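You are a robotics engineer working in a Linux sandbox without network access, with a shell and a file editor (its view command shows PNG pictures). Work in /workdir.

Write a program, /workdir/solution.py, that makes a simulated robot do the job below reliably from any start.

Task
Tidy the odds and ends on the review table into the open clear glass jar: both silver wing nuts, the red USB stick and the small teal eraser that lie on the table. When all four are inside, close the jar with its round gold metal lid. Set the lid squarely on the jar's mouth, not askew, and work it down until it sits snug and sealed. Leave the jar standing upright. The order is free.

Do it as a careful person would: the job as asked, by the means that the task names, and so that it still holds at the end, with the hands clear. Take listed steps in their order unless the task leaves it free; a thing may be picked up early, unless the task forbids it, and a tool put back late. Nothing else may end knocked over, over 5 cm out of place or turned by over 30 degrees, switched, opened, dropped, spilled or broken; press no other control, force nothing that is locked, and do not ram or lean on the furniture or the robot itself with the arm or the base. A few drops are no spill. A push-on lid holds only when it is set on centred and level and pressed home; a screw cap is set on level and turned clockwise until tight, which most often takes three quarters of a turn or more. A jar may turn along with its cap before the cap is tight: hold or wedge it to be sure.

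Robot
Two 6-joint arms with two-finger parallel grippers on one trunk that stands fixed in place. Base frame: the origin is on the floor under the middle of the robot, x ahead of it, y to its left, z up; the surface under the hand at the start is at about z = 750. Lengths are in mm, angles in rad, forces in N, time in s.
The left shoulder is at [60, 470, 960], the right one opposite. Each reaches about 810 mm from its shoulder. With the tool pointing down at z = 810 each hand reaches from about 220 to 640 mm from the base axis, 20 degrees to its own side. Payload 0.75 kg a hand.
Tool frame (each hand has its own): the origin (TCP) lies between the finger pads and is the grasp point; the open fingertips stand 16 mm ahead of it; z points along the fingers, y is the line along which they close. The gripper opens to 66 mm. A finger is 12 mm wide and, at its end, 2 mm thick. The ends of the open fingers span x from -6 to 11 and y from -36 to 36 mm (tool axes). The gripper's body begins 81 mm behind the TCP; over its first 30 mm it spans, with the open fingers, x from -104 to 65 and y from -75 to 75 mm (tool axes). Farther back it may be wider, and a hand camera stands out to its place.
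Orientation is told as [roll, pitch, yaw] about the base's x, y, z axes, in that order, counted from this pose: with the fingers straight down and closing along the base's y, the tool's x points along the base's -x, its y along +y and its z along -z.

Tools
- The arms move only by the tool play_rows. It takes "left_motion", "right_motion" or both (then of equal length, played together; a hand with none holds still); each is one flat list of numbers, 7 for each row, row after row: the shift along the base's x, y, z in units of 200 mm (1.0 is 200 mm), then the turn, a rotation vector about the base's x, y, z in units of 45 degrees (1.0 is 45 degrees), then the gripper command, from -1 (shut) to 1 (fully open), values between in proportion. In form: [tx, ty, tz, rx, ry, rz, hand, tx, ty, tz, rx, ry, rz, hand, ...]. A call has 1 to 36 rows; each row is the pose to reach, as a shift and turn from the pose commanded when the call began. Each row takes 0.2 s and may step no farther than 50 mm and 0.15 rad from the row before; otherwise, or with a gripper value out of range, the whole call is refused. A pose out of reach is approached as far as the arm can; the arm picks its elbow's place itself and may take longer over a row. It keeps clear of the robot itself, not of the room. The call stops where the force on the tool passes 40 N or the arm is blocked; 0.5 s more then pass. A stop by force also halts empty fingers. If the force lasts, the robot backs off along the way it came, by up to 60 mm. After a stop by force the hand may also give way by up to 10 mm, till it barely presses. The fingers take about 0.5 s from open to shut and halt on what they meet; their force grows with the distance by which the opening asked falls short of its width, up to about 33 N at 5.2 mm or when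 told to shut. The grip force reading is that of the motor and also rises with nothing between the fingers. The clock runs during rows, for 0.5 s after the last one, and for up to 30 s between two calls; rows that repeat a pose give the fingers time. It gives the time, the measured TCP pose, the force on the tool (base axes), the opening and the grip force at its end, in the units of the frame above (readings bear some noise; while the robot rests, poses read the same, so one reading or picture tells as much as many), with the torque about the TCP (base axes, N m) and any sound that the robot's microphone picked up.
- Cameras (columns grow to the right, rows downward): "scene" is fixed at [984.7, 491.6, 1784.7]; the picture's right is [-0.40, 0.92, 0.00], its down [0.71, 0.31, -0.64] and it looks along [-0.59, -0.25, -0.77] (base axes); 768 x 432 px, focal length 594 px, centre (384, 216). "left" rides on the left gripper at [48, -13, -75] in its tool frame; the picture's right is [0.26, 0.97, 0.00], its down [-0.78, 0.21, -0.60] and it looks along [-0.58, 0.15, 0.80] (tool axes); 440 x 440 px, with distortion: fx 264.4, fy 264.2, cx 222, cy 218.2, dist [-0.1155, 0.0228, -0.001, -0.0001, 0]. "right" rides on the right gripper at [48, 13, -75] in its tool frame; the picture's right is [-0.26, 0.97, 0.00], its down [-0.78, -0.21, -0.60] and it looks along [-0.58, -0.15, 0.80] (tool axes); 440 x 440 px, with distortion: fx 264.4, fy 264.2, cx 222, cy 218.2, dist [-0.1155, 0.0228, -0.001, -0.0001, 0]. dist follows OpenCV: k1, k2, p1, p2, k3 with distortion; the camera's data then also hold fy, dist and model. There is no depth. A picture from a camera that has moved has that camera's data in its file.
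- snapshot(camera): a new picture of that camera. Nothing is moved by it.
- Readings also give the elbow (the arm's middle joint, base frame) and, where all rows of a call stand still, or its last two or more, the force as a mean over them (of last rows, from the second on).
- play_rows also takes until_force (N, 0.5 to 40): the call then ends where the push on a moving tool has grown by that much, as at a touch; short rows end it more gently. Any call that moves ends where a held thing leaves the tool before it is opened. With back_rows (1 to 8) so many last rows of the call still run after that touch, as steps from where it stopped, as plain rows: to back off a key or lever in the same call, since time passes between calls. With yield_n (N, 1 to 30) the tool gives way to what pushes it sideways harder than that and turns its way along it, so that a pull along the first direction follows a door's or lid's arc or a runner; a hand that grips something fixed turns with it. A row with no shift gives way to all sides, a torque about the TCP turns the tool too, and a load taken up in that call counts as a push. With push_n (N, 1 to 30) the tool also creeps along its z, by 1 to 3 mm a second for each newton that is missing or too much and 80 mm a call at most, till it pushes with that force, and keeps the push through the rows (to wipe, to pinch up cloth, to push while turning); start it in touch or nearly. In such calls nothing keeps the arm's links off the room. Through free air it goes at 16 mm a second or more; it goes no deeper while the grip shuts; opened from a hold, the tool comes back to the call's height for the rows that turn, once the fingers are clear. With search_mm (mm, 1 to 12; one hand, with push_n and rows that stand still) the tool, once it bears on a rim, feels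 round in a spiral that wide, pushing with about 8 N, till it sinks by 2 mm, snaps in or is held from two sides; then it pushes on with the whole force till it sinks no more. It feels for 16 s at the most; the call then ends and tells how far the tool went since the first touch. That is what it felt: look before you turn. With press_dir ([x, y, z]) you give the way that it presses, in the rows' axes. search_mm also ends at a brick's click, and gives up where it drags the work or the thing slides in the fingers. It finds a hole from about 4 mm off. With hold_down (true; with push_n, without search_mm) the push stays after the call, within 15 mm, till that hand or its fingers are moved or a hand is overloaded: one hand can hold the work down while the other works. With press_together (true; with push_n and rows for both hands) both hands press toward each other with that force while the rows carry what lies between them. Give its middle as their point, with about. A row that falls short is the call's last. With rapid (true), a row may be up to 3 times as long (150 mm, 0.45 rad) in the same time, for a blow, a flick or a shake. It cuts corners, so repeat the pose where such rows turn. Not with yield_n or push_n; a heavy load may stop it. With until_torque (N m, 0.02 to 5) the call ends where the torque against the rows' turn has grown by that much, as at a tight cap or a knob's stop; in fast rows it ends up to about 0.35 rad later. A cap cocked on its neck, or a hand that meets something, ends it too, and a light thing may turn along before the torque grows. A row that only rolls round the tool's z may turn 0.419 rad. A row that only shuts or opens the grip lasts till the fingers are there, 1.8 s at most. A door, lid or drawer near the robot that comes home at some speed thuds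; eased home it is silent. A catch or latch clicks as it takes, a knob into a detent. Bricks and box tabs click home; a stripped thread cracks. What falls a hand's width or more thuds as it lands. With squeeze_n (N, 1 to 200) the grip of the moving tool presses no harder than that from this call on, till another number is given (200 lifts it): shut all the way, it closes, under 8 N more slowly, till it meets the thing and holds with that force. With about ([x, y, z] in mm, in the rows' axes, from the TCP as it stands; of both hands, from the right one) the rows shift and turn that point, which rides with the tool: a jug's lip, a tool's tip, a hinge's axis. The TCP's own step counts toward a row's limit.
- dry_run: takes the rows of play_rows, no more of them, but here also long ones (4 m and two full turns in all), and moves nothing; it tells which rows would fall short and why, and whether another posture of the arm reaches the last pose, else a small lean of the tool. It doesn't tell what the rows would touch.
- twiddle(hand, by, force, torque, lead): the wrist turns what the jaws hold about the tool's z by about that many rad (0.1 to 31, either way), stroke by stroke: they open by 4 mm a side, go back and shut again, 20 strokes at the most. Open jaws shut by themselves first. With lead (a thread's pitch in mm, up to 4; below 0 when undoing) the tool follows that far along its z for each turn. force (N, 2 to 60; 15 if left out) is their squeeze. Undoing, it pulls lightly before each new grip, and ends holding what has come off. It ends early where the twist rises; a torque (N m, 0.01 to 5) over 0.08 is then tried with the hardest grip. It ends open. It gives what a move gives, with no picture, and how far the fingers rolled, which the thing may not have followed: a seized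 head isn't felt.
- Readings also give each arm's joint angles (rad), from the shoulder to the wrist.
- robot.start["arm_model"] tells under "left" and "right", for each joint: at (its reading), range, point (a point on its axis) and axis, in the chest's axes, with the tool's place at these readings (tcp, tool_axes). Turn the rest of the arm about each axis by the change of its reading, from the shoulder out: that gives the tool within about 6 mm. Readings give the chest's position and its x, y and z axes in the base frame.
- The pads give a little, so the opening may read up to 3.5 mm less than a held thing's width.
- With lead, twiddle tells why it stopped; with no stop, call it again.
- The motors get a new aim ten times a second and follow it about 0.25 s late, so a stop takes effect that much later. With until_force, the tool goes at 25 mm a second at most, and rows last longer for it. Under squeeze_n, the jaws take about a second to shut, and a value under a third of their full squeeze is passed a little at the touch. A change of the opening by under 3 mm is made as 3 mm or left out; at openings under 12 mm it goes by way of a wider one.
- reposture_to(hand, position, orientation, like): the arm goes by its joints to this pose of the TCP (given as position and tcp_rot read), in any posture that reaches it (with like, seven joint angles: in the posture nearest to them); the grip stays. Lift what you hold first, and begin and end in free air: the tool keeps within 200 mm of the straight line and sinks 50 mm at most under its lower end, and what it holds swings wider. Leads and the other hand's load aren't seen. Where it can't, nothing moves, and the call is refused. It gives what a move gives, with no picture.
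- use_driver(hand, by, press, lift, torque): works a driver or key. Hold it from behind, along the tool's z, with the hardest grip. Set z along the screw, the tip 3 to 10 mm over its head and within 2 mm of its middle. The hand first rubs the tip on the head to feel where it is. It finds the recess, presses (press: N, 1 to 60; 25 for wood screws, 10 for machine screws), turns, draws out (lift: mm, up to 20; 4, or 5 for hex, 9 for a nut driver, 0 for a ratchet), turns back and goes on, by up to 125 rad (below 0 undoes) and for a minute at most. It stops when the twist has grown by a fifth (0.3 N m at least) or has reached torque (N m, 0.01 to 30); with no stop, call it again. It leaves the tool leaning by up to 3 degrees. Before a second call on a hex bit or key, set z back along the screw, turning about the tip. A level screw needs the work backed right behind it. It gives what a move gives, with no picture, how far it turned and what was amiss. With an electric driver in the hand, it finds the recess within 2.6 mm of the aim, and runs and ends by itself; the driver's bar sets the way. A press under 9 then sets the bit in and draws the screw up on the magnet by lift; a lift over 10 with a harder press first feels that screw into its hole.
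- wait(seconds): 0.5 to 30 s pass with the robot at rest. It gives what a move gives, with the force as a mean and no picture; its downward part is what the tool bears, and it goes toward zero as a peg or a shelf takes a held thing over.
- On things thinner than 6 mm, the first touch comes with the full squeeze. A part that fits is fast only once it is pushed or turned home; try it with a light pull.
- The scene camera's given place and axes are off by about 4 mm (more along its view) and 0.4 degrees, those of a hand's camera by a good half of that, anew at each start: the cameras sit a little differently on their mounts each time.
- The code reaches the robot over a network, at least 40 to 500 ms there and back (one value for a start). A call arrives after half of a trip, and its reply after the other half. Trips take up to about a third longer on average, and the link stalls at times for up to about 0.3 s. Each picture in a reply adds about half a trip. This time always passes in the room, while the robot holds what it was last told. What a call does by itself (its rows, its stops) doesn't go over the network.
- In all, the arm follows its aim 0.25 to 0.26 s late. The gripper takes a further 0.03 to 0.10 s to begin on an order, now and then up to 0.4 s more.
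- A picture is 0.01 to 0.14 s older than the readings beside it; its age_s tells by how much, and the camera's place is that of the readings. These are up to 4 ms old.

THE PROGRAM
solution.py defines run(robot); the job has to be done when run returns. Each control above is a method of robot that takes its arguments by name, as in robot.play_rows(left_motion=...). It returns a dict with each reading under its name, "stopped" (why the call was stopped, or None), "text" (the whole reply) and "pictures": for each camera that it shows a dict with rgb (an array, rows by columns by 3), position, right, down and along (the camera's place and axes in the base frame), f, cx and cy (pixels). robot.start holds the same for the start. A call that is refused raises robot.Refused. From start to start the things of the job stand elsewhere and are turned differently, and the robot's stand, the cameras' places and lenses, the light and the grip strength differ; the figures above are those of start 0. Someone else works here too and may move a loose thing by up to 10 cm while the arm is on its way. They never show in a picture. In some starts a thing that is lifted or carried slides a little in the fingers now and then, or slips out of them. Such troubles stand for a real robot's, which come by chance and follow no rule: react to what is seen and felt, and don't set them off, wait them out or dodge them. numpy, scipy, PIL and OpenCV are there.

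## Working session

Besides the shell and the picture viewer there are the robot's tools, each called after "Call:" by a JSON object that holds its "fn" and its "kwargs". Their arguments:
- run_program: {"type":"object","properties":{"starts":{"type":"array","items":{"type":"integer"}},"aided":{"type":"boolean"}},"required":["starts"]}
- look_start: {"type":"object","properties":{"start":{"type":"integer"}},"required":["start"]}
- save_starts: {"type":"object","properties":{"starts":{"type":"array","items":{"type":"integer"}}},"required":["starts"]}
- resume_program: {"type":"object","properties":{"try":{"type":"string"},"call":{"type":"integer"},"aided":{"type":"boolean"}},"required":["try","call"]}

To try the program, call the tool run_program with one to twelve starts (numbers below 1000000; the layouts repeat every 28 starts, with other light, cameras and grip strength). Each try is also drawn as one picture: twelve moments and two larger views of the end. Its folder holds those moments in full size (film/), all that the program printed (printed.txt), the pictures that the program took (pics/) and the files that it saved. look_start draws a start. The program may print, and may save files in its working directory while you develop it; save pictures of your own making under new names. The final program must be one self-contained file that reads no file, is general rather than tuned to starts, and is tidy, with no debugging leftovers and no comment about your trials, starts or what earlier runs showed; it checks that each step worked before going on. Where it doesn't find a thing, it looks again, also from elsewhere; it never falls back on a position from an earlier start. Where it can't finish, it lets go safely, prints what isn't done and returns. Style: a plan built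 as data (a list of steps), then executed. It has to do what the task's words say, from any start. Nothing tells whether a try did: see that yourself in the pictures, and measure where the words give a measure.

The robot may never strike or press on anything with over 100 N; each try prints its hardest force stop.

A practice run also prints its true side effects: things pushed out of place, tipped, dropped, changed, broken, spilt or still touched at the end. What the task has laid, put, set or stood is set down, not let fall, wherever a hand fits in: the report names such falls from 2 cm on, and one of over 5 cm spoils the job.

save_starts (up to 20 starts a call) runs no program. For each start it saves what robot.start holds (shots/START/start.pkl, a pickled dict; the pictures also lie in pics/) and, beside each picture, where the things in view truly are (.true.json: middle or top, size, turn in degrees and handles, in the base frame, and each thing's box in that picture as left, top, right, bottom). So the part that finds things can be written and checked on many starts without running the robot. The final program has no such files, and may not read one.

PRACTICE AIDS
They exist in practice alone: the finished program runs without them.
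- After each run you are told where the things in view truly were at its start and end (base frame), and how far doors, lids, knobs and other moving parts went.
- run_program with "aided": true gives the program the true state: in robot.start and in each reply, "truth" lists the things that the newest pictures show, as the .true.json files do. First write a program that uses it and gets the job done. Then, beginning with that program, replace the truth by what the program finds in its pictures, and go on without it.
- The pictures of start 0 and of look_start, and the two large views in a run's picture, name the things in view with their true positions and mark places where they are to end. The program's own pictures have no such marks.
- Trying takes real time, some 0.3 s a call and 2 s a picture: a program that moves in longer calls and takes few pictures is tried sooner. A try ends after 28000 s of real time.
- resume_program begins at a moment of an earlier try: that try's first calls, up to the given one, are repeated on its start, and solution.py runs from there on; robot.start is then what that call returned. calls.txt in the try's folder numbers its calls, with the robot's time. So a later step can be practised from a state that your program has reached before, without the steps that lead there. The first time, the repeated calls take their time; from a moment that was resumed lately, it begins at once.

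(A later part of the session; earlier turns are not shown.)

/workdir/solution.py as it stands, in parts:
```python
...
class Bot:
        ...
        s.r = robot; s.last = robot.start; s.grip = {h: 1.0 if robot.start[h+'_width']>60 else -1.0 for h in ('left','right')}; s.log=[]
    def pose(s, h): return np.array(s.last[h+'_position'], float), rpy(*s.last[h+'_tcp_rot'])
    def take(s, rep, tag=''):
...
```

```bash
mkdir -p /workdir/src; cd /workdir/src; cat > 10_geometry.py <<'EOF'
"""Put two wing nuts, a USB stick and an eraser into a glass jar and press its lid on.

Lengths are in mm and angles in rad, in the robot's base frame. The arms' readings are off by
millimetres and degrees, so the program first calibrates both arms on the jar and the lid.
The job itself is the list PLAN at the end of this file.
"""
import itertools
from dataclasses import dataclass, field

import cv2
import numpy as np
from scipy.optimize import least_squares
from scipy.spatial.transform import Rotation

# ---------------------------------------------------------------- geometry

TABLE = 750.0
UP = np.array([0.0, 0.0, 1.0])
JAR_RADIUS, JAR_BORE, JAR_HEIGHT = 42.5, 39.4, 94.0
RIM = TABLE + JAR_HEIGHT
LID_RADIUS, LID_HEIGHT, PLUG_RADIUS, PLUG_HEIGHT = 42.5, 25.0, 38.0, 9.5
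TIMER_RADIUS, TIMER_TOP = 31.0, TABLE + 62.0

UPPER_ARM, FOREARM, HAND = 305.9, 300.0, 199.7
SHOULDER = {"left": np.array([60.0, 470.0, 960.0]), "right": np.array([60.0, -470.0, 960.0])}
SIDE = {"left": 1, "right": -1}
JOINT_LIMITS = np.array([[-3.0, 3.0], [-3.1, -0.2], [0.2, 2.85], [-3.0, 3.0], [-1.78, 2.15], [-2.95, 2.95]])
TOOL_DOWN = np.diag([-1.0, 1.0, -1.0])
FLANGE = np.array([[0.0, 0.0, 1.0], [0.0, 1.0, 0.0], [-1.0, 0.0, 0.0]])
OPEN = 66.0
TIP = np.array([2.5, 0.0, 16.5])
# Sections of a finger in tool axes: z, x from, x to, and y from, y to beyond half the opening.
FINGER = np.array([[16.5, -2.5, 7.5, 0, 2.5], [-12, -12, 16, 2.7, 14.6], [-29, -18, 22, 4.4, 22],
                   [-45, -25, 29, 5.9, 27], [-54, -20, 24, 6.8, 28], [-80, -20, 24, 8, 28]])
# Boxes of the gripper's body in tool axes: rail, front bracket, camera and wrist.
BODY = [((-34, 36), (-75, 75), (-115, -81)), ((-110, -34), (-40, 40), (-138, -86)),
        ((36, 65), (-35, 35), (-111, -79)), ((-35, 35), (-38, 38), (-230, -115))]


class Failure(Exception):
    """A step that did not work."""


def turn(vector):
    return Rotation.from_rotvec(vector).as_matrix()


def turn_vector(matrix):
    return Rotation.from_matrix(matrix).as_rotvec()


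def rot_x(a):
    return np.array([[1, 0, 0], [0, np.cos(a), -np.sin(a)], [0, np.sin(a), np.cos(a)]])


def rot_y(a):
    return np.array([[np.cos(a), 0, np.sin(a)], [0, 1, 0], [-np.sin(a), 0, np.cos(a)]])


def rot_z(a):
    return np.array([[np.cos(a), -np.sin(a), 0], [np.sin(a), np.cos(a), 0], [0, 0, 1]])


def norm(v):
    return np.linalg.norm(v, axis=-1)


def unit(v):
    return v / np.maximum(norm(v), 1e-9)[..., None]


def heading(a):
    return np.array([np.cos(a), np.sin(a), 0.0])


def at_height(p, z):
    return np.array([p[0], p[1], z], float)


def apart(a, b):
    """Distance seen from above."""
    return float(np.hypot(a[0] - b[0], a[1] - b[1]))


def bearing(side, p):
    return np.arctan2(p[1] - SHOULDER[side][1], p[0] - SHOULDER[side][0])


def attitude(azimuth, lean, roll=0.0):
    """Tool axes: leaning from straight down toward the azimuth, then rolled about the fingers."""
    return rot_z(azimuth) @ rot_y(-lean) @ TOOL_DOWN @ rot_z(roll)


def forward(side, q):
    upper = rot_z(q[0]) @ rot_y(q[1])
    fore = upper @ rot_y(q[2])
    hand = fore @ rot_x(q[3]) @ rot_y(q[4]) @ rot_x(q[5])
    return SHOULDER[side] + UPPER_ARM * upper[:, 0] + FOREARM * fore[:, 0] + HAND * hand[:, 0], hand @ FLANGE


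def inverse(side, p, axes, like=None):
    """Joint angles for a pose, with the wrist nearest to `like` or else least rolled; None if too far."""
    w = p - HAND * axes[:, 2] - SHOULDER[side]
    cosine = (w @ w - UPPER_ARM ** 2 - FOREARM ** 2) / (2 * UPPER_ARM * FOREARM)
    if abs(cosine) > 1:
        return None
    elbow, base = np.arccos(cosine), np.arctan2(w[1], w[0])
    shoulder = (np.arctan2(-w[2], np.hypot(w[0], w[1]))
                - np.arctan2(FOREARM * np.sin(elbow), UPPER_ARM + FOREARM * cosine))
    m = (rot_z(base) @ rot_y(shoulder + elbow)).T @ axes @ FLANGE.T
    options = [np.array([base, shoulder, elbow, np.arctan2(s * m[1, 0], -s * m[2, 0]),
                         s * np.arccos(np.clip(m[0, 0], -1, 1)), np.arctan2(s * m[0, 1], s * m[0, 2])])
               for s in (1, -1)]
    return min(options, key=lambda q: abs(q[3]) if like is None else np.abs(q - like)[3:].sum())


def read_pose(reply, side):
    axes = Rotation.from_euler("xyz", reply[side + "_tcp_rot"]).as_matrix() @ TOOL_DOWN
    return np.array(reply[side + "_position"], float), axes


def read_joints(reply, side):
    j, s = reply[side + "_joint angles"], -SIDE[side]
    q = np.array([s * j[0], j[1] - 1.3744, j[3] - 0.196, s * j[4], j[5], s * j[6]])
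    finer = inverse(side, *read_pose(reply, side), like=q)
    return finer if finer is not None and np.abs(finer - q).max() < 0.02 else q


def rings(profile, count=64):
    """Points of a body of revolution, from (radius, height) pairs."""
    a = np.linspace(0, 2 * np.pi, count, endpoint=False)
    return np.concatenate([np.c_[r * np.cos(a), r * np.sin(a), np.full(count, z)] for r, z in profile])


def box(xs, ys, zs, spacing=1e3):
    grid = [np.linspace(a, b, int((b - a) // spacing) + 2) for a, b in (xs, ys, zs)]
    points = np.array(list(itertools.product(*grid)), float)
    return points[((points == points.min(0)) | (points == points.max(0))).any(1)]


def finger_points(opening, side):
    z = np.linspace(FINGER[0, 0], FINGER[-1, 0], 25)
    x0, x1, y0, y1 = (np.interp(-z, -FINGER[:, 0], FINGER[:, k]) for k in range(1, 5))
    return np.concatenate([np.c_[x0 + t * (x1 - x0), side * (opening / 2 + y), z]
                           for t in (0, 0.25, 0.5, 0.75, 1) for y in (y0, y1)])


BODY_POINTS = np.concatenate([box(*b, spacing=18) for b in BODY])


def hand_points(opening):
    return np.concatenate([finger_points(opening, 1), finger_points(opening, -1), BODY_POINTS])


def clearance(points, posts):
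    """Least distance of points from upright cylinders (centre, radius, bottom, top)."""
    least = 100.0
    for centre, radius, bottom, top in posts:
        out = np.hypot(points[:, 0] - centre[0], points[:, 1] - centre[1]) - radius
        over = np.maximum(points[:, 2] - top, bottom - points[:, 2])
        gap = np.hypot(np.maximum(out, 0), np.maximum(over, 0)) + np.minimum(np.maximum(out, over), 0)
        least = min(least, gap.min())
    return least


EOF
cat > 20_pictures.py <<'EOF'
# ---------------------------------------------------------------- pictures

CAMERA_MOUNT = {"left": (np.array([47.7, -12.6, -74.6]), turn(np.radians([31.17, 23.98, -72.44]))),
                "right": (np.array([47.7, 12.6, -74.8]), turn(np.radians([25.68, 33.35, -100.82])))}


class Camera:
    """A lens and its place; `axes` holds the picture's right, down and along as rows."""

    def __init__(self, picture):
        self.place = np.array(picture["position"], float)
        self.axes = Rotation.from_matrix([picture[k] for k in ("right", "down", "along")]).as_matrix()
        self.focal = np.array([picture["f"], picture.get("fy", picture["f"])], float)
        self.centre = np.array([picture["cx"], picture["cy"]], float) - 0.5
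        self.dist = np.array(picture.get("dist", np.zeros(5)), float)

    def flat(self, points):
        q = (points - self.place) @ self.axes.T
        return q[..., :2] / np.maximum(q[..., 2:], 1.0)

    def bulge(self, u):
        k1, k2, _, _, k3 = self.dist
        r = np.minimum((u * u).sum(-1, keepdims=True), 4)
        return 1 + r * (k1 + r * (k2 + r * k3))

    def pixel(self, points):
        u = self.flat(points)
        skew = self.dist[[3, 2]]
        shear = 2 * u * (u @ skew)[..., None] + (u * u).sum(-1, keepdims=True) * skew
        return self.centre + self.focal * (u * self.bulge(u) + shear)

    def ray(self, pixels):
        seen = u = (np.asarray(pixels, float) - self.centre) / self.focal
        for _ in range(12):
            u = seen / self.bulge(u)
        return unit(np.concatenate([u, np.ones_like(u[..., :1])], -1) @ self.axes)

    def on_level(self, pixels, z):
        ray = self.ray(pixels)
        return self.place + ray * (z - self.place[2]) / np.minimum(ray[..., 2:], -1e-3)


class View(Camera):
    """A picture with its colour gradients and a mask of what the robot does not hide."""

    def __init__(self, picture, name, joints=None):
        super().__init__(picture)
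        self.name, self.joints = name, joints
        self.given = (self.place, self.axes)
        self.rgb = np.ascontiguousarray(picture["rgb"][..., :3], np.uint8)
        self.free = np.pad(np.ones(np.array(self.rgb.shape[:2]) - 6, np.uint8), 3)
        r, g, b = cv2.GaussianBlur(self.rgb.astype(np.float32), (0, 0), 0.8).transpose(2, 0, 1)
        self.colour = np.stack([0.7 * (r + g + b) / 3, r - g, g - b], -1)
        self.gx, self.gy = cv2.Sobel(self.colour, -1, 1, 0) / 8, cv2.Sobel(self.colour, -1, 0, 1) / 8
        self.edge_maps = {}

    def hide(self, points, margin):
        q = (points - self.place) @ self.axes.T
        ahead = (q[:, 2] > 2) & (norm(q[:, :2]) < 1.7 * q[:, 2])
        if ahead.sum() > 2:
            hull = cv2.convexHull(self.pixel(points[ahead]).astype(np.int32))
            cv2.fillPoly(self.free, [hull], 0)
            cv2.polylines(self.free, [hull], True, 0, 2 * margin)

    def shows(self, pixels):
        height, width = self.free.shape
        i = np.clip(np.round(pixels), 0, [width - 1, height - 1]).astype(int)
        return self.free[i[..., 1], i[..., 0]] > 0


def normals(view, points, tangents, inside):
    """Unit normals in the picture to a curve, pointing toward `inside`."""
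    pixels = view.pixel(points)
    d = unit(view.pixel(points + tangents / 2) - view.pixel(points - tangents / 2))
    n = np.c_[-d[:, 1], d[:, 0]]
    return n * np.sign(((view.pixel(inside) - pixels) * n).sum(1, keepdims=True))


def silhouette(view, body, count):
    """Evenly spread points on the outline of a convex body, and their inward normals."""
    u = view.flat(body)
    hull = cv2.convexHull((u * 1000).astype(np.float32), returnPoints=False)[:, 0]
    hull = np.r_[hull, hull[0]]
    arc = np.r_[0, np.cumsum(norm(np.diff(u[hull], axis=0)))]
    t = np.linspace(0, arc[-1], 2 * count + 1)
    curve = np.stack([np.interp(t, arc, body[hull, k]) for k in range(3)], -1)
    points = curve[1::2]
    return points, normals(view, points, np.diff(curve[::2], axis=0), body.mean(0))


class Outline:
    """A thing known by its edges. `tint` is the way its colour differs from what lies around it."""

    def __init__(self, body, tint, contrast):
        self.body, self.tint, self.contrast = body, np.array(tint), contrast
        self.middle = (body.min(0) + body.max(0)) / 2

    def edges(self, view, origin, axes):
        return silhouette(view, origin + self.body @ axes.T, 110)

    def strength(self, along, across):
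        size = norm(along)
        return size * np.clip(0.65 + along @ self.tint / (size + 1e-6), 0.15, 1), norm(across)

    def edge_map(self, view, sector):
        if (self, sector) not in view.edge_maps:
            c, s = np.cos(sector * np.pi / 12), np.sin(sector * np.pi / 12)
            along, across = self.strength(c * view.gx + s * view.gy, c * view.gy - s * view.gx)
            e = np.maximum(along - across, 0).astype(np.float32)
            e = cv2.GaussianBlur(e / (e + self.contrast), (0, 0), 0.8)
            view.edge_maps[self, sector] = np.where(view.free > 0, e, 0.12)
        return view.edge_maps[self, sector]

    def sweep(self, view, points, inward, radius):
        """The shift in the picture at which the edges match best, with its score."""
        total = np.zeros((2 * radius + 1,) * 2, np.float32)
        sectors = np.round(np.arctan2(inward[:, 1], inward[:, 0]) * 12 / np.pi).astype(int) % 24
        for (x, y), sector in zip(view.pixel(points), sectors):
            total += cv2.warpAffine(self.edge_map(view, sector), np.array([[1, 0, radius - x], [0, 1, radius - y]]),
                                    total.shape, borderValue=0.12)
        y, x = np.unravel_index(total.argmax(), total.shape)
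        return total.max() / len(points), np.array([x - radius, y - radius])

    def snap(self, view, points, inward, reach):
        """The picture's edge near each point, whether there is one, and whether the point is in sight."""
        pixels, t = view.pixel(points), np.arange(-reach - 0.5, reach + 0.51, 0.25)
        line = (pixels[:, None] + t[None, :, None] * inward[:, None]).astype(np.float32)
        gx, gy = (cv2.remap(g, line[..., 0], line[..., 1], cv2.INTER_CUBIC) for g in (view.gx, view.gy))
        nx, ny = inward[:, None, :1], inward[:, None, 1:]
        along, across = self.strength(nx * gx + ny * gy, nx * gy - ny * gx)
        e = along[:, 1:-1]
        peak = (e >= along[:, 2:]) & (e >= along[:, :-2]) & (e > 1.3 * across[:, 1:-1])
        value = e * peak * np.exp(-0.5 * (t[1:-1] / reach) ** 2)
        hits = pixels + t[value.argmax(1) + 1, None] * inward
        in_sight = view.shows(pixels) & view.shows(hits)
        return hits, in_sight & (value.max(1) > 0.4 * self.contrast), in_sight

    def locate(self, view, origin, axes=np.eye(3), radius=12, depth=0.04, wobble=0.05):
        """Fit the thing's place and tilt, starting from a guess; None if its edges aren't there."""
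        score, guess, offset = -1, origin, axes @ self.middle
        for k in np.arange(-depth, depth + 1e-6, 0.02) + 1:
            middle = view.place + (origin + offset - view.place) * k
            match, shift = self.sweep(view, *self.edges(view, middle - offset, axes), radius)
            if match > score:
                ray = view.ray(view.pixel(middle) + shift)
                score, guess = match, view.place + ray * norm(middle - view.place) - offset
        x, spread = np.r_[guess, 0, 0], np.r_[[5 + 2 * depth * norm(guess - view.place)] * 3, wobble, wobble]
        start = x.copy()
        for reach in (4, 3, 2, 1.5):
            tilted = turn([*x[3:], 0]) @ axes
            points, inward = self.edges(view, x[:3], tilted)
            hits, found, in_sight = self.snap(view, points, inward, reach)
            if found.sum() < 20:
                return None
            own = ((points - x[:3]) @ tilted @ axes.T)[found]

            def residuals(y):
                miss = view.pixel(y[:3] + own @ turn([*y[3:], 0]).T) - hits[found]
                return np.r_[(miss * inward[found]).sum(1), 0.5 * (y - start) / spread]

            fit = least_squares(residuals, x, loss="cauchy", f_scale=reach / 4, x_scale=[1, 1, 1, 0.01, 0.01])
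            x = fit.x
        share = (np.abs(fit.fun[:-5]) < 0.9).sum() / in_sight.sum()
        if share < 0.6:
            return None
        return Sighting(view.name, view.joints, view.given, (view.place, view.axes), x[:3], turn([*x[3:], 0]) @ axes,
                        np.linalg.inv(fit.jac.T @ fit.jac) * 0.6 ** 2, score, share, in_sight.mean())


class JarOutline(Outline):
    """The jar also shows the near side of its mouth."""

    def edges(self, view, origin, axes):
        points, inward = super().edges(view, origin, axes)
        eye = (view.place - origin) @ axes
        if norm(eye[:2]) < 60 or eye[2] < JAR_HEIGHT + 15:
            return points, inward
        a = np.arctan2(eye[1], eye[0]) + np.linspace(-0.75, 0.75, 30) * np.arccos(JAR_RADIUS / norm(eye[:2]))
        radial, mouth = np.c_[np.cos(a), np.sin(a), 0 * a] @ axes.T, origin + JAR_HEIGHT * axes[:, 2]
        lip = mouth + JAR_BORE * radial
        return np.r_[points, lip], np.r_[inward, -normals(view, lip, np.cross(axes[:, 2], radial), mouth)]


class FingerOutline(Outline):
    """Three straight edges of each open finger, in tool axes."""
    LINES = [((8.21, 3.24, 15.29), (13.82, 14.55, -11.85), 25), ((7.48, 0.05, 16.72), (-2.51, 0.01, 16.4), 10),
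             ((-2.43, 0.19, 14.47), (-20.19, 5.02, -35.98), 30)]

    def edges(self, view, origin, axes):
        points = np.concatenate([np.linspace(a, b, n) for a, b, n in self.LINES]) + [0, OPEN / 2, 0]
        tangents = np.concatenate([np.tile(unit(np.subtract(b, a)), (n, 1)) for a, b, n in self.LINES])
        inside = np.tile([0, OPEN / 2 + 8, -15], (len(points), 1))
        points, tangents, inside = (np.r_[a, a * [1, -1, 1]] @ axes.T for a in (points, tangents, inside))
        return origin + points, normals(view, origin + points, tangents, origin + inside)


@dataclass
class Sighting:
    """A thing's pose as one picture shows it, with the camera's pose as given and as then assumed."""
    camera: str
    joints: np.ndarray
    given: tuple
    assumed: tuple
    origin: np.ndarray
    axes: np.ndarray
    covariance: np.ndarray
    score: float
    share: float
    in_sight: float

    def tilt(self):
        return float(np.arccos(np.clip(self.axes[2, 2], -1, 1)))

    def on_level(self, z):
        """The best place given that the thing stands upright at this height."""
        known = np.r_[z - self.origin[2], self.axes[1, 2], -self.axes[0, 2]]
        doubt = self.covariance[2:, 2:] + np.diag([0.7, 0.005, 0.005]) ** 2
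        return at_height(self.origin[:2] + self.covariance[:2, 2:] @ np.linalg.solve(doubt, known), z)


JAR = JarOutline(rings([(39.8, 0.4), (41.9, 1.3), (42.6, 3.4), (42.6, 93.6), (41.8, 94.5)]), (0.15, -1, 0), 3.0)
LID = Outline(rings([(41.4, 9.4), (42.4, 10.4), (42.4, 23.1), (40.9, 24.6)]), (0, -0.4, 1), 5.0)
FINGERS = FingerOutline(np.zeros((1, 3)), (-0.7, -0.7, 0), 5.0)


EOF
cat > 30_calibration.py <<'EOF'
# ---------------------------------------------------------------- calibration

class Calibration:
    """The errors of the arms and cameras, fitted to sightings of things that stand still.

    An arm has six joint offsets, a shift and a turn of its foot, and a turn of its camera.
    The scene camera has a shift and a turn. A landmark is an upright thing at a known height.
    """
    ARM_SPREAD = np.r_[np.radians([0.8, 0.6, 0.7, 3, 2, 2]), 6, 6, 4, np.radians([0.15] * 3 + [0.15] * 3)]
    SPREAD = {"left": ARM_SPREAD, "right": ARM_SPREAD, "scene": np.r_[4, 4, 5, np.radians([0.3] * 3)]}

    def __init__(self):
        self.error = {name: np.zeros_like(spread) for name, spread in self.SPREAD.items()}
        self.mount_shifts = {side: [] for side in SIDE}
        self.landmarks, self.sightings = [], []

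    def true_pose(self, side, q):
        e = self.error[side]
        p, axes = forward(side, q + e[:6])
        foot = turn(e[9:12])
        return SHOULDER[side] + foot @ (p - SHOULDER[side]) + e[6:9], foot @ axes

    def joints_for(self, side, p, axes, like=None):
        """The joint readings at which the tool truly has this pose; None if it is out of reach."""
        e = self.error[side]
        back = turn(-e[9:12])
        q = inverse(side, SHOULDER[side] + back @ (p - e[6:9] - SHOULDER[side]), back @ axes, like)
        if q is None or (q - e[:6] < JOINT_LIMITS[:, 0]).any() or (q - e[:6] > JOINT_LIMITS[:, 1]).any():
            return None
        return q - e[:6]

    def mount_shift(self, side):
        return np.median(self.mount_shifts[side], axis=0) if self.mount_shifts[side] else np.zeros(3)

    def camera_pose(self, name, joints, given):
        e, (place, axes) = self.error[name], given
        if name == "scene":
            return place + e[:3], axes @ turn(-e[3:])
        (p0, axes0), (p1, axes1) = forward(name, joints), self.true_pose(name, joints)
        return (p1 + axes1 @ ((place - p0) @ axes0 + self.mount_shift(name)),
                axes @ axes0 @ turn(-e[12:]) @ axes1.T)

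    def correct(self, view):
        view.place, view.axes = self.camera_pose(view.name, view.joints, view.given)

    def measure_mount(self, side, picture):
        """Find from the open fingers in a picture where the camera really sits on the hand."""
        view = View(picture, side)
        view.place, view.axes = CAMERA_MOUNT[side]
        seen = FINGERS.locate(view, np.zeros(3), radius=24, depth=0.08, wobble=0.001)
        if seen and seen.share > 0.8:
            self.mount_shifts[side].append(-seen.origin)

    def landmark(self, place):
        self.landmarks.append(np.array(place, float))
        return len(self.landmarks) - 1

    def add(self, seen, landmark):
        ray = seen.origin - seen.assumed[0]
        distance = norm(ray)
        covariance = seen.covariance + np.diag([0.4 + 0.001 * distance] * 3 + [0.008] * 2) ** 2
        covariance[:3, :3] += np.outer(ray, ray) * (3e-5 * distance) ** 2
        self.sightings.append((seen, landmark, np.linalg.inv(np.linalg.cholesky(covariance))))

    def misfits(self):
        rows = []
        for seen, landmark, weight in self.sightings:
            place, axes = self.camera_pose(seen.camera, seen.joints, seen.given)
            change = seen.assumed[1].T @ axes
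            origin = seen.assumed[0] + change @ (self.landmarks[landmark] - place)
            lean = change[:, 2] - seen.axes[:, 2]
            rows.append(weight @ np.r_[origin - seen.origin, -lean[1], lean[0]])
        return np.array(rows)

    def solve(self):
        """Fit all errors and landmarks; sightings that disagree with the rest count for little."""
        def unpack(x):
            for name, spread in self.SPREAD.items():
                self.error[name], x = x[:len(spread)] * spread, x[len(spread):]
            self.landmarks = [at_height(xy, old[2]) for xy, old in zip(x.reshape(-1, 2), self.landmarks)]

        def residuals(x):
            unpack(x)
            return np.r_[self.misfits().ravel(), x[:len(errors)], (x[len(errors):] - places) / 50]

        errors = np.concatenate([self.error[name] / spread for name, spread in self.SPREAD.items()])
        places = np.ravel([p[:2] for p in self.landmarks])
        x = np.r_[errors, places]
        for scales in ((20, 10, 5, 4), (4, 3, 3)):
            r = residuals(x)
            jacobian = np.array([residuals(x + 1e-3 * e) - r for e in np.eye(len(x))]).T / 1e-3
            n = 5 * len(self.sightings)
            for scale in scales:
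                weight = np.ones(len(r))
                weight[:n] = np.repeat(1 / np.hypot(1, norm(r[:n].reshape(-1, 5)) / scale), 5)
                x = x - np.linalg.lstsq(jacobian * weight[:, None], r * weight, rcond=None)[0]
                r = residuals(x)


EOF
cat > 40_arm.py <<'EOF'
# ---------------------------------------------------------------- motion

class Arm:
    """One arm, moved in calibrated coordinates.

    Friction makes each joint trail its command by up to SLACK, so the command is led by that much.
    """
    SLACK = np.radians([0.13, 0.85, 0.5, 0.15, 0.25, 0.1])

    def __init__(self, job, side):
        self.job, self.side = job, side
        self.opening = OPEN
        self.lead = np.zeros(6)

    @property
    def joints(self):
        return read_joints(self.job.reading, self.side)

    @property
    def width(self):
        return self.job.reading[self.side + "_width"]

    def pose(self, q=None):
        return self.job.calibration.true_pose(self.side, self.joints if q is None else q)

    def solve(self, p, axes, like=None):
        return self.job.calibration.joints_for(self.side, p, axes, like)

    def play(self, path, openings=None, **options):
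        """Follow joint waypoints, one row each; tells why the arm was stopped, if it was."""
        openings = np.broadcast_to(self.opening if openings is None else openings, len(path))
        while len(path):
            start = before = self.joints
            first = last = forward(self.side, start + self.lead)
            rows, lead, done = [], self.lead, 0
            for q, opening in zip(path, openings):
                new_lead = np.clip(lead + 25 * (q - before), -self.SLACK, self.SLACK)
                goal = forward(self.side, q + new_lead)
                shift, twist = goal[0] - last[0], turn_vector(goal[1] @ last[1].T)
                parts = int(max(norm(shift) / 48, norm(twist) / 0.14)) + 1
                if len(rows) + parts > 36:
                    break
                for t in np.arange(1, parts + 1) / parts:
                    rows.append(np.r_[(last[0] + t * shift - first[0]) / 200,
                                      turn_vector(turn(t * twist) @ last[1] @ first[1].T) / (np.pi / 4),
                                      np.clip(2 * opening / OPEN - 1, -1, 1)])
                before, lead, last, self.opening, done = q, new_lead, goal, float(opening), done + 1
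            if not done:
                raise Failure(f"the {self.side} arm is far from its way")
            reply = self.job.call("play_rows", **{self.side + "_motion": np.ravel(rows).tolist()}, **options)
            self.lead = np.clip(before + lead - self.joints, -self.SLACK, self.SLACK)
            if reply["stopped"]:
                return reply["stopped"]
            path, openings = path[done:], openings[done:]
        return None

    def straight(self, p, axes, step, start=None):
        """Joint waypoints along a straight line; None if any is out of reach."""
        q = self.joints if start is None else start
        p0, axes0 = self.pose(q)
        twist = turn_vector(axes @ axes0.T)
        count = int(max(norm(p - p0) / step, norm(twist) / min(0.1, step / 150))) + 1
        path = []
        for t in np.arange(1, count + 1) / count:
            q = self.solve(p0 + t * (p - p0), turn(t * twist) @ axes0, like=q)
            if q is None:
                return None
            path.append(q)
        return path

    def line(self, p, axes=None, step=15, **options):
        path = self.straight(p, self.pose()[1] if axes is None else axes, step)
        if path is None:
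            raise Failure(f"the {self.side} arm can't reach {np.round(p)}")
        return self.play(path + path[-1:], **options)

    def reach(self, p, axes, step=15, tolerance=1.0):
        """Move straight to a pose in free air and correct until the fingertips are there."""
        for _ in range(5):
            if self.line(p, axes, step):
                raise Failure(f"the {self.side} hand met something on its way")
            here, axes_here = self.pose()
            if norm(here - p) < tolerance and norm(turn_vector(axes_here @ axes.T)) < 0.012 * tolerance:
                return
        if norm(here - p) > 3 + tolerance:
            raise Failure(f"the {self.side} hand doesn't get to {np.round(p)}")

    def swing(self, q):
        """Go by the joints to a posture in free air."""
        start = self.joints
        if start[4] * q[4] < 0:
            p, axes = forward(self.side, q)
            s = -SIDE[self.side]
            self.job.call("reposture_to", hand=self.side, position=p.tolist(),
                          orientation=Rotation.from_matrix(axes @ TOOL_DOWN).as_euler("xyz").tolist(),
                          like=[s * q[0], q[1] + 1.3744, 0.0, q[2] + 0.196, s * q[3], q[4], s * q[5]])
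            self.lead = np.zeros(6)
            return
        poses = [forward(self.side, start + t * (q - start)) for t in np.linspace(0, 1, 9)]
        rows = sum(max(norm(a[0] - b[0]) / 32, norm(turn_vector(a[1] @ b[1].T)) / 0.11)
                   for a, b in zip(poses, poses[1:]))
        t = np.linspace(0, 1, int(rows) + 3)[1:]
        t = 0.5 * t + 0.25 * (1 - np.cos(np.pi * t))
        if self.play(start + np.r_[t, 1][:, None] * (q - start)):
            raise Failure(f"the {self.side} hand met something on its way")

    def grip(self, opening, rows=3, **options):
        self.play([self.joints] * rows, opening, **options)


EOF
cat > ../dev/tail_dev.py <<'EOF'

import pickle, traceback, time as _time
np.set_printoptions(precision=1, suppress=True, linewidth=170)
class _Rec:
    def __init__(s, robot): s._r = robot; s.log = [('start', {}, robot.start)]; s.start = robot.start; s.Refused = robot.Refused; s.notes=[]
    def __getattr__(s, name):
        f = getattr(s._r, name)
        def g(**kw):
            r = f(**kw); s.log.append((name, kw, r)); return r
        return g
_REC = None
def note(*a):
    line = f"[{len(_REC.log)-1}] " + ' '.join(str(round(x, 2) if isinstance(x, float) else x) for x in a)
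    _REC.notes.append(line)
def keep(key, value): _REC.log[-1][1].setdefault('_keep', []).append((key, value))
def tru(name):
    for n, kw, r in reversed(_REC.log):
        t = [t for t in r.get('truth', []) if t['name'] == name]
        if t: return t
_run = run
def run(robot):
    global _REC
    _REC = _Rec(robot); t0 = _time.process_time()
    try: _run(_REC)
    except Exception: print(traceback.format_exc()[-900:])
    finally:
        note('cpu', _time.process_time() - t0)
        open('notes.txt', 'w').write('\n'.join(_REC.notes) + '\n')
        pickle.dump(_REC.log, open('log.pkl', 'wb'))
EOF
cat > ../dev/x1.py <<'EOF'
class Job:
    def __init__(self, robot):
        self.robot, self.reading = robot, robot.start
        self.calibration = Calibration()
        self.arms = {side: Arm(self, side) for side in SIDE}

    def call(self, control, **arguments):
        reply = getattr(self.robot, control)(**arguments)
        if "time" in reply:
            self.reading = reply
        return reply

    def look(self, name):
        picture = self.call("snapshot", camera=name)["pictures"][name]
        view = View(picture, name, None if name == "scene" else self.arms[name].joints)
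        if name != "scene" and self.arms[name].width > OPEN - 0.5 and len(self.calibration.mount_shifts[name]) < 4:
            self.calibration.measure_mount(name, picture)
        self.calibration.correct(view)
        if name != "scene":
            p, axes = self.arms[name].pose()
            for side in (1, -1):
                view.hide(p + finger_points(self.arms[name].width, side) @ axes.T, 6)
        return view

    def park(self, side):
        arm = self.arms[side]
        p = np.array([280.0, SIDE[side] * 470, 1000])
        arm.swing(arm.solve(p, attitude(0, 0)))

    def viewpoints(self, side, targets, count):
        arm, (mount, lens) = self.arms[side], CAMERA_MOUNT[side]
        rng, found = np.random.default_rng(0), []
        for _ in range(4000):
            target = targets[rng.integers(len(targets))]
            axes = attitude(bearing(side, target) + rng.uniform(-0.8, 0.8), rng.uniform(-0.1, 1.1), rng.uniform(-1.9, 1.9))
            eye = unit(np.array([rng.uniform(-0.45, 0.45), rng.uniform(-0.55, 0.1), 1])) * rng.uniform(170, 280)
            p = target - axes @ (mount + eye @ lens)
            q = arm.solve(p, axes)
            if q is None or p[2] < 925 or p[0] < 230 or q[2] < 0.35 or q[4] < 0.3 or abs(q[3]) > 1.3 or q[2] > 2.4:
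                continue
            spots = np.array([((t + d - p) @ axes - mount) @ lens.T for t in targets for d in (-20 * UP, 20 * UP)])
            x, y = (spots[:, :2] / spots[:, 2:]).T
            clear = (spots[:, 2] > 0) & (y > -0.68) & (((np.abs(x) < 0.6) & (y < -0.42)) | ((np.abs(x) < 0.15) & (y < 0.3)))
            shown = clear.reshape(-1, 2).all(1).sum()
            if shown and (p + BODY_POINTS @ axes.T)[:, 2].min() > 915:
                found.append((q, shown))
        postures, shown = (np.array(a) for a in zip(*found))
        note('candidates', len(postures), (shown==2).sum())
        scale, chosen = np.array([3, 2, 2, 1.5, 1.5, 0.7]), []
        distance = norm((postures - postures.mean(0)) * scale)
        for _ in range(count):
            chosen.append(postures[np.argmax(distance * (0.6 + 0.4 * shown))])
            distance = np.min([norm((postures - q) * scale) for q in chosen], axis=0)
        return sorted(chosen, key=lambda q: q[5] + q[3] * np.cos(q[4]))

    def calibrate(self):
        cal = self.calibration
        for side in SIDE: self.park(side)
        marks = {JAR: cal.landmark(at_height(tru('glass storage jar')[0]['centre'], TABLE)), LID: cal.landmark(at_height(tru('lid')[0]['centre'], TIMER_TOP))}
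        self.marks = marks
        view = self.look('scene')
        for shape, mark in marks.items():
            seen = shape.locate(view, cal.landmarks[mark], depth=0, wobble=0.01)
            if seen: cal.add(seen, mark)
        for side in ('right', 'left'):
            for k, q in enumerate(self.viewpoints(side, [cal.landmarks[m] + s.middle for s, m in marks.items()], 6)):
                self.arms[side].swing(q)
                view = self.look(side)
                for shape, mark in marks.items():
                    seen = shape.locate(view, cal.landmarks[mark], radius=36, depth=0.1)
                    if seen and seen.in_sight > 0.6:
                        cal.add(seen, mark); note(side, mark, seen.origin - cal.landmarks[mark], np.degrees(seen.tilt()), seen.score, seen.share, seen.in_sight)
                if k in (1, 5): cal.solve()
            self.park(side)
        note('misfit', norm(cal.misfits()))
        for n, e in cal.error.items(): note(n, np.degrees(e[:6]) if n != 'scene' else e[:3], e[6:9], cal.mount_shifts.get(n))
        note('landmarks', cal.landmarks, tru('glass storage jar')[0]['centre'], tru('lid')[0]['centre'])
        keep('cal', (cal.error, cal.mount_shifts, cal.landmarks))

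def run(robot):
    job = Job(robot); job.calibrate(); cal = job.calibration
    arm = job.arms['right']; lid = cal.landmarks[job.marks[LID]]
    az = bearing('right', lid)
    axes = attitude(az, np.radians(78), np.pi/2); note('axes', axes)
    if axes[2,1] < 0: axes = attitude(az, np.radians(78), -np.pi/2); note('neg')
    p = lid + [0,0,16] - 95*axes[:,2]
    arm.swing(arm.solve(p + [0,0,110], axes)); note(arm.joints, arm.pose()[0]-p, job.reading['text'][-300:])
    for d in ([0,0,40],[0,0,0],[0,0,-8],[3,0,-8],[3,3,-8],[3,3,-5],[0,0,-12]):
        n=len(robot.log); arm.reach(p+d, axes, tolerance=0.7); note('reach', len(robot.log)-n, arm.pose()[0]-p-d)
        if d[0]==0:
            view = job.look('right'); seen = LID.locate(view, lid); keep('cam', (view.place, view.axes, lid))
            if seen: note('lid', seen.origin - lid, np.degrees(turn_vector(seen.axes)), seen.share, seen.in_sight, np.sqrt(np.diag(seen.covariance))*[1,1,1,57,57])
EOF
cat > ../dev/build.sh <<'EOF'
#!/bin/bash
cd /workdir; cat "$@" dev/tail_dev.py > solution.py; python3 -m py_compile solution.py
EOF
chmod +x ../dev/build.sh; ../dev/build.sh src/{10,20,30,40}_*.py dev/x1.py 2>&1 || true; cd /workdir; dev/build.sh src/{10,20,30,40}_*.py dev/x1.py; wc solution.py
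```

```text
cat: 'src/10_*.py': No such file or directory
cat: 'src/20_*.py': No such file or directory
cat: 'src/30_*.py': No such file or directory
cat: 'src/40_*.py': No such file or directory
  720  4105 33655 solution.py
```

Call:
{"fn": "run_program", "kwargs": {"starts": [12], "aided": true}}

```text
start 12: the program ran to its end; ended at 126 s after 66 calls; force stops 0; side effects: none; picture: runs/006_start12/film.png
truly, at the start (base frame, mm): wing nut middle [441.0, 101.0, 760.0], turned 100.0 degrees; glass storage jar middle [411.0, 6.0, 797.0], turned -62.0 degrees; wing nut middle [470.0, 198.0, 760.0], turned 57.0 degrees; usb stick middle [367.0, 366.0, 754.0], turned 11.0 degrees; eraser middle [448.0, -337.0, 756.0], turned 13.0 degrees; lid middle [470.0, -170.0, 825.0], turned -90.0 degrees; dial middle [470.0, -170.0, 798.0], turned to 0.0 degrees (shut 0.0, open 355.0); kitchen timer middle [470.0, -170.0, 767.0], turned -90.0 degrees; padlock middle [640.0, -150.0, 757.0], turned -70.0 degrees; digital calliper middle [624.0, 49.0, 754.0], turned -90.0 degrees; index card middle [625.0, -280.0, 751.0], turned -87.0 degrees; calliper slider middle [633.0, 106.0, 757.0], slid to 12.0 (shut 0.0, open 145.0)
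truly, at the end (base frame, mm): wing nut middle [441.0, 101.0, 760.0], turned 100.0 degrees; glass storage jar middle [411.0, 6.0, 797.0], turned -62.0 degrees; wing nut middle [470.0, 198.0, 760.0], turned 57.0 degrees; usb stick middle [367.0, 366.0, 754.0], turned 11.0 degrees; eraser middle [448.0, -337.0, 756.0], turned 13.0 degrees; lid middle [470.0, -170.0, 825.0], turned -90.0 degrees; dial middle [470.0, -170.0, 798.0], turned to 0.0 degrees (shut 0.0, open 355.0); kitchen timer middle [470.0, -170.0, 767.0], turned -90.0 degrees; index card middle [625.0, -280.0, 751.0], turned -87.0 degrees; padlock middle [640.0, -150.0, 757.0], turned -70.0 degrees; rubber stamp middle [630.0, -430.0, 785.0], turned -90.0 degrees; digital calliper middle [624.0, 49.0, 754.0], turned -90.0 degrees; wallet middle [775.0, -190.0, 759.0], turned -98.0 degrees; calliper slider middle [633.0, 106.0, 757.0], slid to 12.0 (shut 0.0, open 145.0); ink pad lid middle [758.0, -420.0, 763.0], turned to -0.0 degrees (shut 0.0, open 150.0); ink pad middle [760.0, -420.0, 755.0], turned -90.0 degrees
truly, parts that move: dial turns from 0 (shut) to 355 (open) degrees: 0 at the start, 0 to 0 on the way, 0 at the end; calliper slider slides from 0 (shut) to 145 (open) mm: 12 at the start, 12 to 12 on the way, 12 at the end; ink pad lid turns from 0 (shut) to 150 (open) degrees: -0 at the start, -0 to -0 on the way, -0 at the end; torch button slides from 0 (shut) to 2 (open) mm: -0 at the start, -0 to -0 on the way, -0 at the end; tare button slides from 0 (shut) to 2 (open) mm: -0 at the start, -0 to -0 on the way, -0 at the end
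```

```bash
cd /workdir; cat $(ls -d runs/*|tail -1)/notes.txt
```

```text
[3] candidates 579 40
[6] right 1 [ 0.  20.4  6.1] 2.54 0.7206705 0.95 1.0
[8] right 0 [10.2 -3.3 -5.6] 3.44 0.6361761 0.98 1.0
[8] right 1 [ 8.  -0.5 -1.4] 2.7 0.6807599 1.0 1.0
[10] right 0 [-0.1 -0.6  0.6] 0.31 0.63549674 0.96 1.0
[10] right 1 [0.9 0.3 0.3] 0.65 0.60436046 0.99 1.0
[12] right 0 [ 0.6 -1.9  0.5] 0.55 0.6502793 0.96 1.0
[12] right 1 [ 0.4 -0.8  1.1] 0.24 0.71297437 0.94 1.0
[14] right 0 [0.6 0.1 0.6] 0.09 0.72464925 1.0 1.0
[14] right 1 [ 2.3 -1.2 -1.2] 1.2 0.66235816 0.93 1.0
[16] right 0 [ 1.2 -0.2 -0.3] 0.51 0.56603545 0.82 1.0
[16] right 1 [ 0.8 -0.2 -0.1] 0.21 0.68348944 0.95 1.0
[17] candidates 260 25
[19] left 0 [ -4.3  12.7 -10.2] 3.26 0.47242323 0.93 0.86
[19] left 1 [  6.9  15.1 -12.5] 3.2 0.65349215 0.95 1.0
[21] left 1 [ -2.    7.6 -20.3] 4.2 0.7053995 0.96 1.0
[23] left 0 [ 2.7 -4.2  4.7] 1.44 0.6652767 1.0 0.91
[23] left 1 [ 1.8 -2.8  8.9] 0.89 0.6967388 0.96 1.0
[25] left 0 [-0.6 -3.3  4.6] 1.67 0.48641887 0.99 0.86
[25] left 1 [-3.7 -4.8  7.7] 2.1 0.6828497 0.95 1.0
[27] left 0 [8.3 3.2 2.3] 1.5 0.45380202 0.97 0.81
[27] left 1 [9.  2.6 4.3] 1.09 0.63835776 0.95 1.0
[29] left 0 [ 3.9 -3.   5. ] 1.76 0.5240323 0.98 1.0
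[29] left 1 [ 2.2 -2.9  8.4] 2.13 0.6719629 0.94 1.0
[30] misfit [1.3 3.3 1.6 0.9 2.  0.4 1.1 0.8 0.7 0.3 1.7 0.6 0.4 0.3 0.5 0.9 0.5 1.  0.8 1.1 0.5 1.2 0.6 1. ]
[30] left [-1.3  0.4  0.1  5.3  0.7 -2.6] [-2.  -2.4  1. ] [array([-0.1, -1.6, -1.5]), array([-0.1, -1.6, -1.5]), array([-0. , -1.6, -1.5]), array([-0.1, -1.6, -1.5])]
[30] right [-0.4  0.2  0.   2.5  1.4  0.4] [ 6.4 -1.   1.8] [array([-2. ,  0.2,  2.3]), array([-2. ,  0.1,  2.4]), array([-2. ,  0.2,  2.4]), array([-2. ,  0.2,  2.2])]
[30] scene [-1.9  1.5  1.7] [] None
[30] landmarks [array([409.5,   9.1, 750. ]), array([ 469.4, -166.7,  812. ])] [411.0, 6.0, 797.0] [470.0, -170.0, 825.0]
[30] axes [[-0.6  0.2  0.8]
 [ 0.8  0.1  0.6]
 [-0.   1.  -0.2]]
[31] [ 0.7 -1.3  2.4 -0.  -0.9  1.5] [  1.2  -1.1 108.7] 2, 1.2, 7.3]
right_wrist_torque: [-0.25, 0.35, -0.11]
right_width: 66.0
right_finger_force: 0.0
right_joint angles: [0.667, 0.028, 0.0, 2.592, -0.009, -0.862, 1.545]
right_elbow: [112.9, -427.9, 1258.0]
chest position: [0.1, 0.1, 960.1]
chest axes: [[1.0, 0.0, 0.0], [0.0, 1.0, 0.0], [0.0, 0.0, 1.0]]
[36] reach 5 [-0.8  1.3  0.6]
[37] lid [-0.1 -0.4  0.4] [-0.1  0.1  0. ] 0.97 0.99 [0.4 0.2 0.2 0.2 0.2]
[42] reach 5 [1.3 1.  0.4]
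[43] lid [-0.  -0.4  0.6] [-0.1  0.2  0. ] 0.97 1.0 [0.4 0.2 0.1 0.1 0.1]
[48] reach 5 [-0.5  0.1  0.6]
[49] lid [-0.1 -0.3  0.3] [-0.2  0.3  0. ] 0.97 1.0 [0.4 0.2 0.1 0.1 0.1]
[54] reach 5 [ 0.2 -0.5 -0.8]
[56] reach 2 [-0.1  0.2 -0.6]
[60] reach 4 [ 0.3 -0.1 -0.3]
[65] reach 5 [-0.5 -0.8 -0.5]
[66] lid [ 0.  -0.2  0.7] [-0.2  0.2  0. ] 0.99 1.0 [0.4 0.2 0.1 0.1 0.1]
[66] cpu 11.08
```

```bash
cd /workdir/dev; cat > ld.py <<'EOF'
import glob,pickle,sys,json,os
for f in sorted(glob.glob('/workdir/src/[1-8]*.py')): exec(compile(open(f).read(),f,'exec'))
np.set_printoptions(precision=2, suppress=True, linewidth=170)
def load(run):
    d=sorted(glob.glob(f'/workdir/runs/{run}*'))[-1]; return pickle.load(open(d+'/log.pkl','rb'))
def grid(o,c):
    o=list(o)
    while len(o)%c: o.append(o[0]*0)
    return np.vstack([np.hstack(o[i:i+c]) for i in range(0,len(o),c)])
def things(s):
    d={}
    for t in json.load(open(f'/workdir/shots/{s}/pics/000_scene.true.json'))['things']: d.setdefault(t['name'],[]).append(t)
    return d
EOF
cat > t11.py <<'EOF'
from ld import *
L=load('006')
p=None
for i in range(31,56):
    n,kw,r=L[i]
    if 'time' not in r: continue
    q=read_joints(r,'right')
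    if n=='play_rows':
        row=np.array(kw['right_motion'][-7:]);P,A=forward('right',p)
        qc=inverse('right',P+row[:3]*200,turn(row[3:6]*np.pi/4)@A,like=p)
        print(i,len(kw['right_motion'])//7,'cmd',np.degrees(qc-p),'got',np.degrees(q-p))
    p=q
n,kw,r=L[49];place,axes,lid=kw['_keep'][0][1];v=Camera(r['pictures']['right']);v.place,v.axes=place,axes
d=lid-place;d[2]=0;side=unit(np.cross(d,UP))
a,z=np.meshgrid(np.arange(-55,55,.1),np.arange(30,-40,-.1));uv=v.pixel(lid+a[...,None]*side+z[...,None]*UP).astype(np.float32)
im=cv2.remap(r['pictures']['right']['rgb'][...,::-1],uv[...,0],uv[...,1],cv2.INTER_CUBIC)
print(place-lid)
for x in range(50,1100,100): im[::4,x]=(0,255,0)
for y in range(0,700,100): im[y,::4]=(0,255,0)
cv2.imwrite('/workdir/pics/a.png',np.hstack([im,cv2.resize(r['pictures']['right']['rgb'][...,::-1],(700,700))]))
EOF
python3 t11.py
```

```text
32 6 cmd [ -0.08  19.04  -0.23  -1.06 -19.08   0.95] got [  0.04  19.38   0.63  -1.35 -19.73   0.83]
33 2 cmd [-0.06 -1.74 -0.34  0.43  0.91  0.03] got [-0.07 -0.39 -0.14  0.09  0.71  0.35]
34 2 cmd [ 0.27 -0.83 -0.19  0.36  0.2  -0.33] got [-0.08 -0.69 -0.45  0.08  0.44 -0.27]
35 2 cmd [ 0.1  -0.09  0.99  0.27 -0.52 -0.05] got [ 0.64 -0.24  0.11  1.28  0.08 -0.2 ]
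36 2 cmd [-0.54  1.69  0.1  -1.   -0.31  0.2 ] got [-0.28 -0.    0.1  -0.89 -0.21  0.12]
38 4 cmd [-0.26 10.89 -2.76 -0.18 -9.11  0.26] got [-0.5  10.39 -1.93 -0.62 -8.69  0.16]
39 2 cmd [ 0.26  0.58  1.01  0.43 -0.38  0.06] got [ 0.04  0.68  0.24  0.05 -0.57 -0.03]
40 2 cmd [ 0.18 -1.64 -1.06  0.38  0.5   0.1 ] got [-0.1  -0.04 -0.26  0.37  0.19  0.28]
41 2 cmd [ 0.28 -0.01  0.98  0.02 -0.   -0.2 ] got [ 0.83  0.05  0.11  0.46 -0.04 -0.2 ]
42 2 cmd [-0.55 -0.1  -0.99 -0.45  0.06  0.19] got [-0.74  0.04 -0.35 -0.85 -0.03 -0.07]
44 2 cmd [ 0.26  3.72 -0.6   0.38 -1.97  0.12] got [ 0.05  2.35 -0.37  0.29 -1.92  0.29]
45 2 cmd [ 0.13 -1.71  0.99  0.09  0.52 -0.2 ] got [-0.06 -0.03  0.22 -0.09 -0.13  0.17]
46 2 cmd [ 0.2  -0.34 -0.99  0.19  0.55 -0.33] got [-0.14  0.01 -0.27 -0.14  0.54 -0.34]
47 2 cmd [ 0.34 -0.31  0.99  0.32 -0.01  0.16] got [ 0.18 -0.26  0.01  0.23  0.2   0.  ]
48 2 cmd [ 0.16 -0.07  0.18  0.09 -0.5   0.05] got [ 0.32 -0.32  0.29  0.32  0.03 -0.01]
50 2 cmd [-0.74  1.69 -1.47 -0.78  0.75  0.01] got [ 0.    0.04 -0.58 -0.06  0.31  0.01]
51 2 cmd [-0.65  0.22  0.22 -0.66 -0.5  -0.1 ] got [-0.56  0.08 -0.03 -0.56  0.06  0.01]
52 2 cmd [-0.08  0.13  0.79 -0.1  -0.15 -0.09] got [-0.39  0.31  0.2  -0.39 -0.62 -0.3 ]
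53 2 cmd [ 0.31 -1.64 -1.06  0.31  0.5   0.28] got [ 0.09 -0.26 -0.02  0.21  0.11  0.3 ]
54 2 cmd [ 0.22  1.73 -0.19  0.1   0.37 -0.2 ] got [ 0.01  0.07 -0.14 -0.19  0.65 -0.17]
55 2 cmd [ 0.83  0.05 -0.35  0.91  0.34  0.17] got [ 0.69 -0.01 -0.31  0.58  0.32 -0.01]
[-157.12  -59.09   55.65]
```

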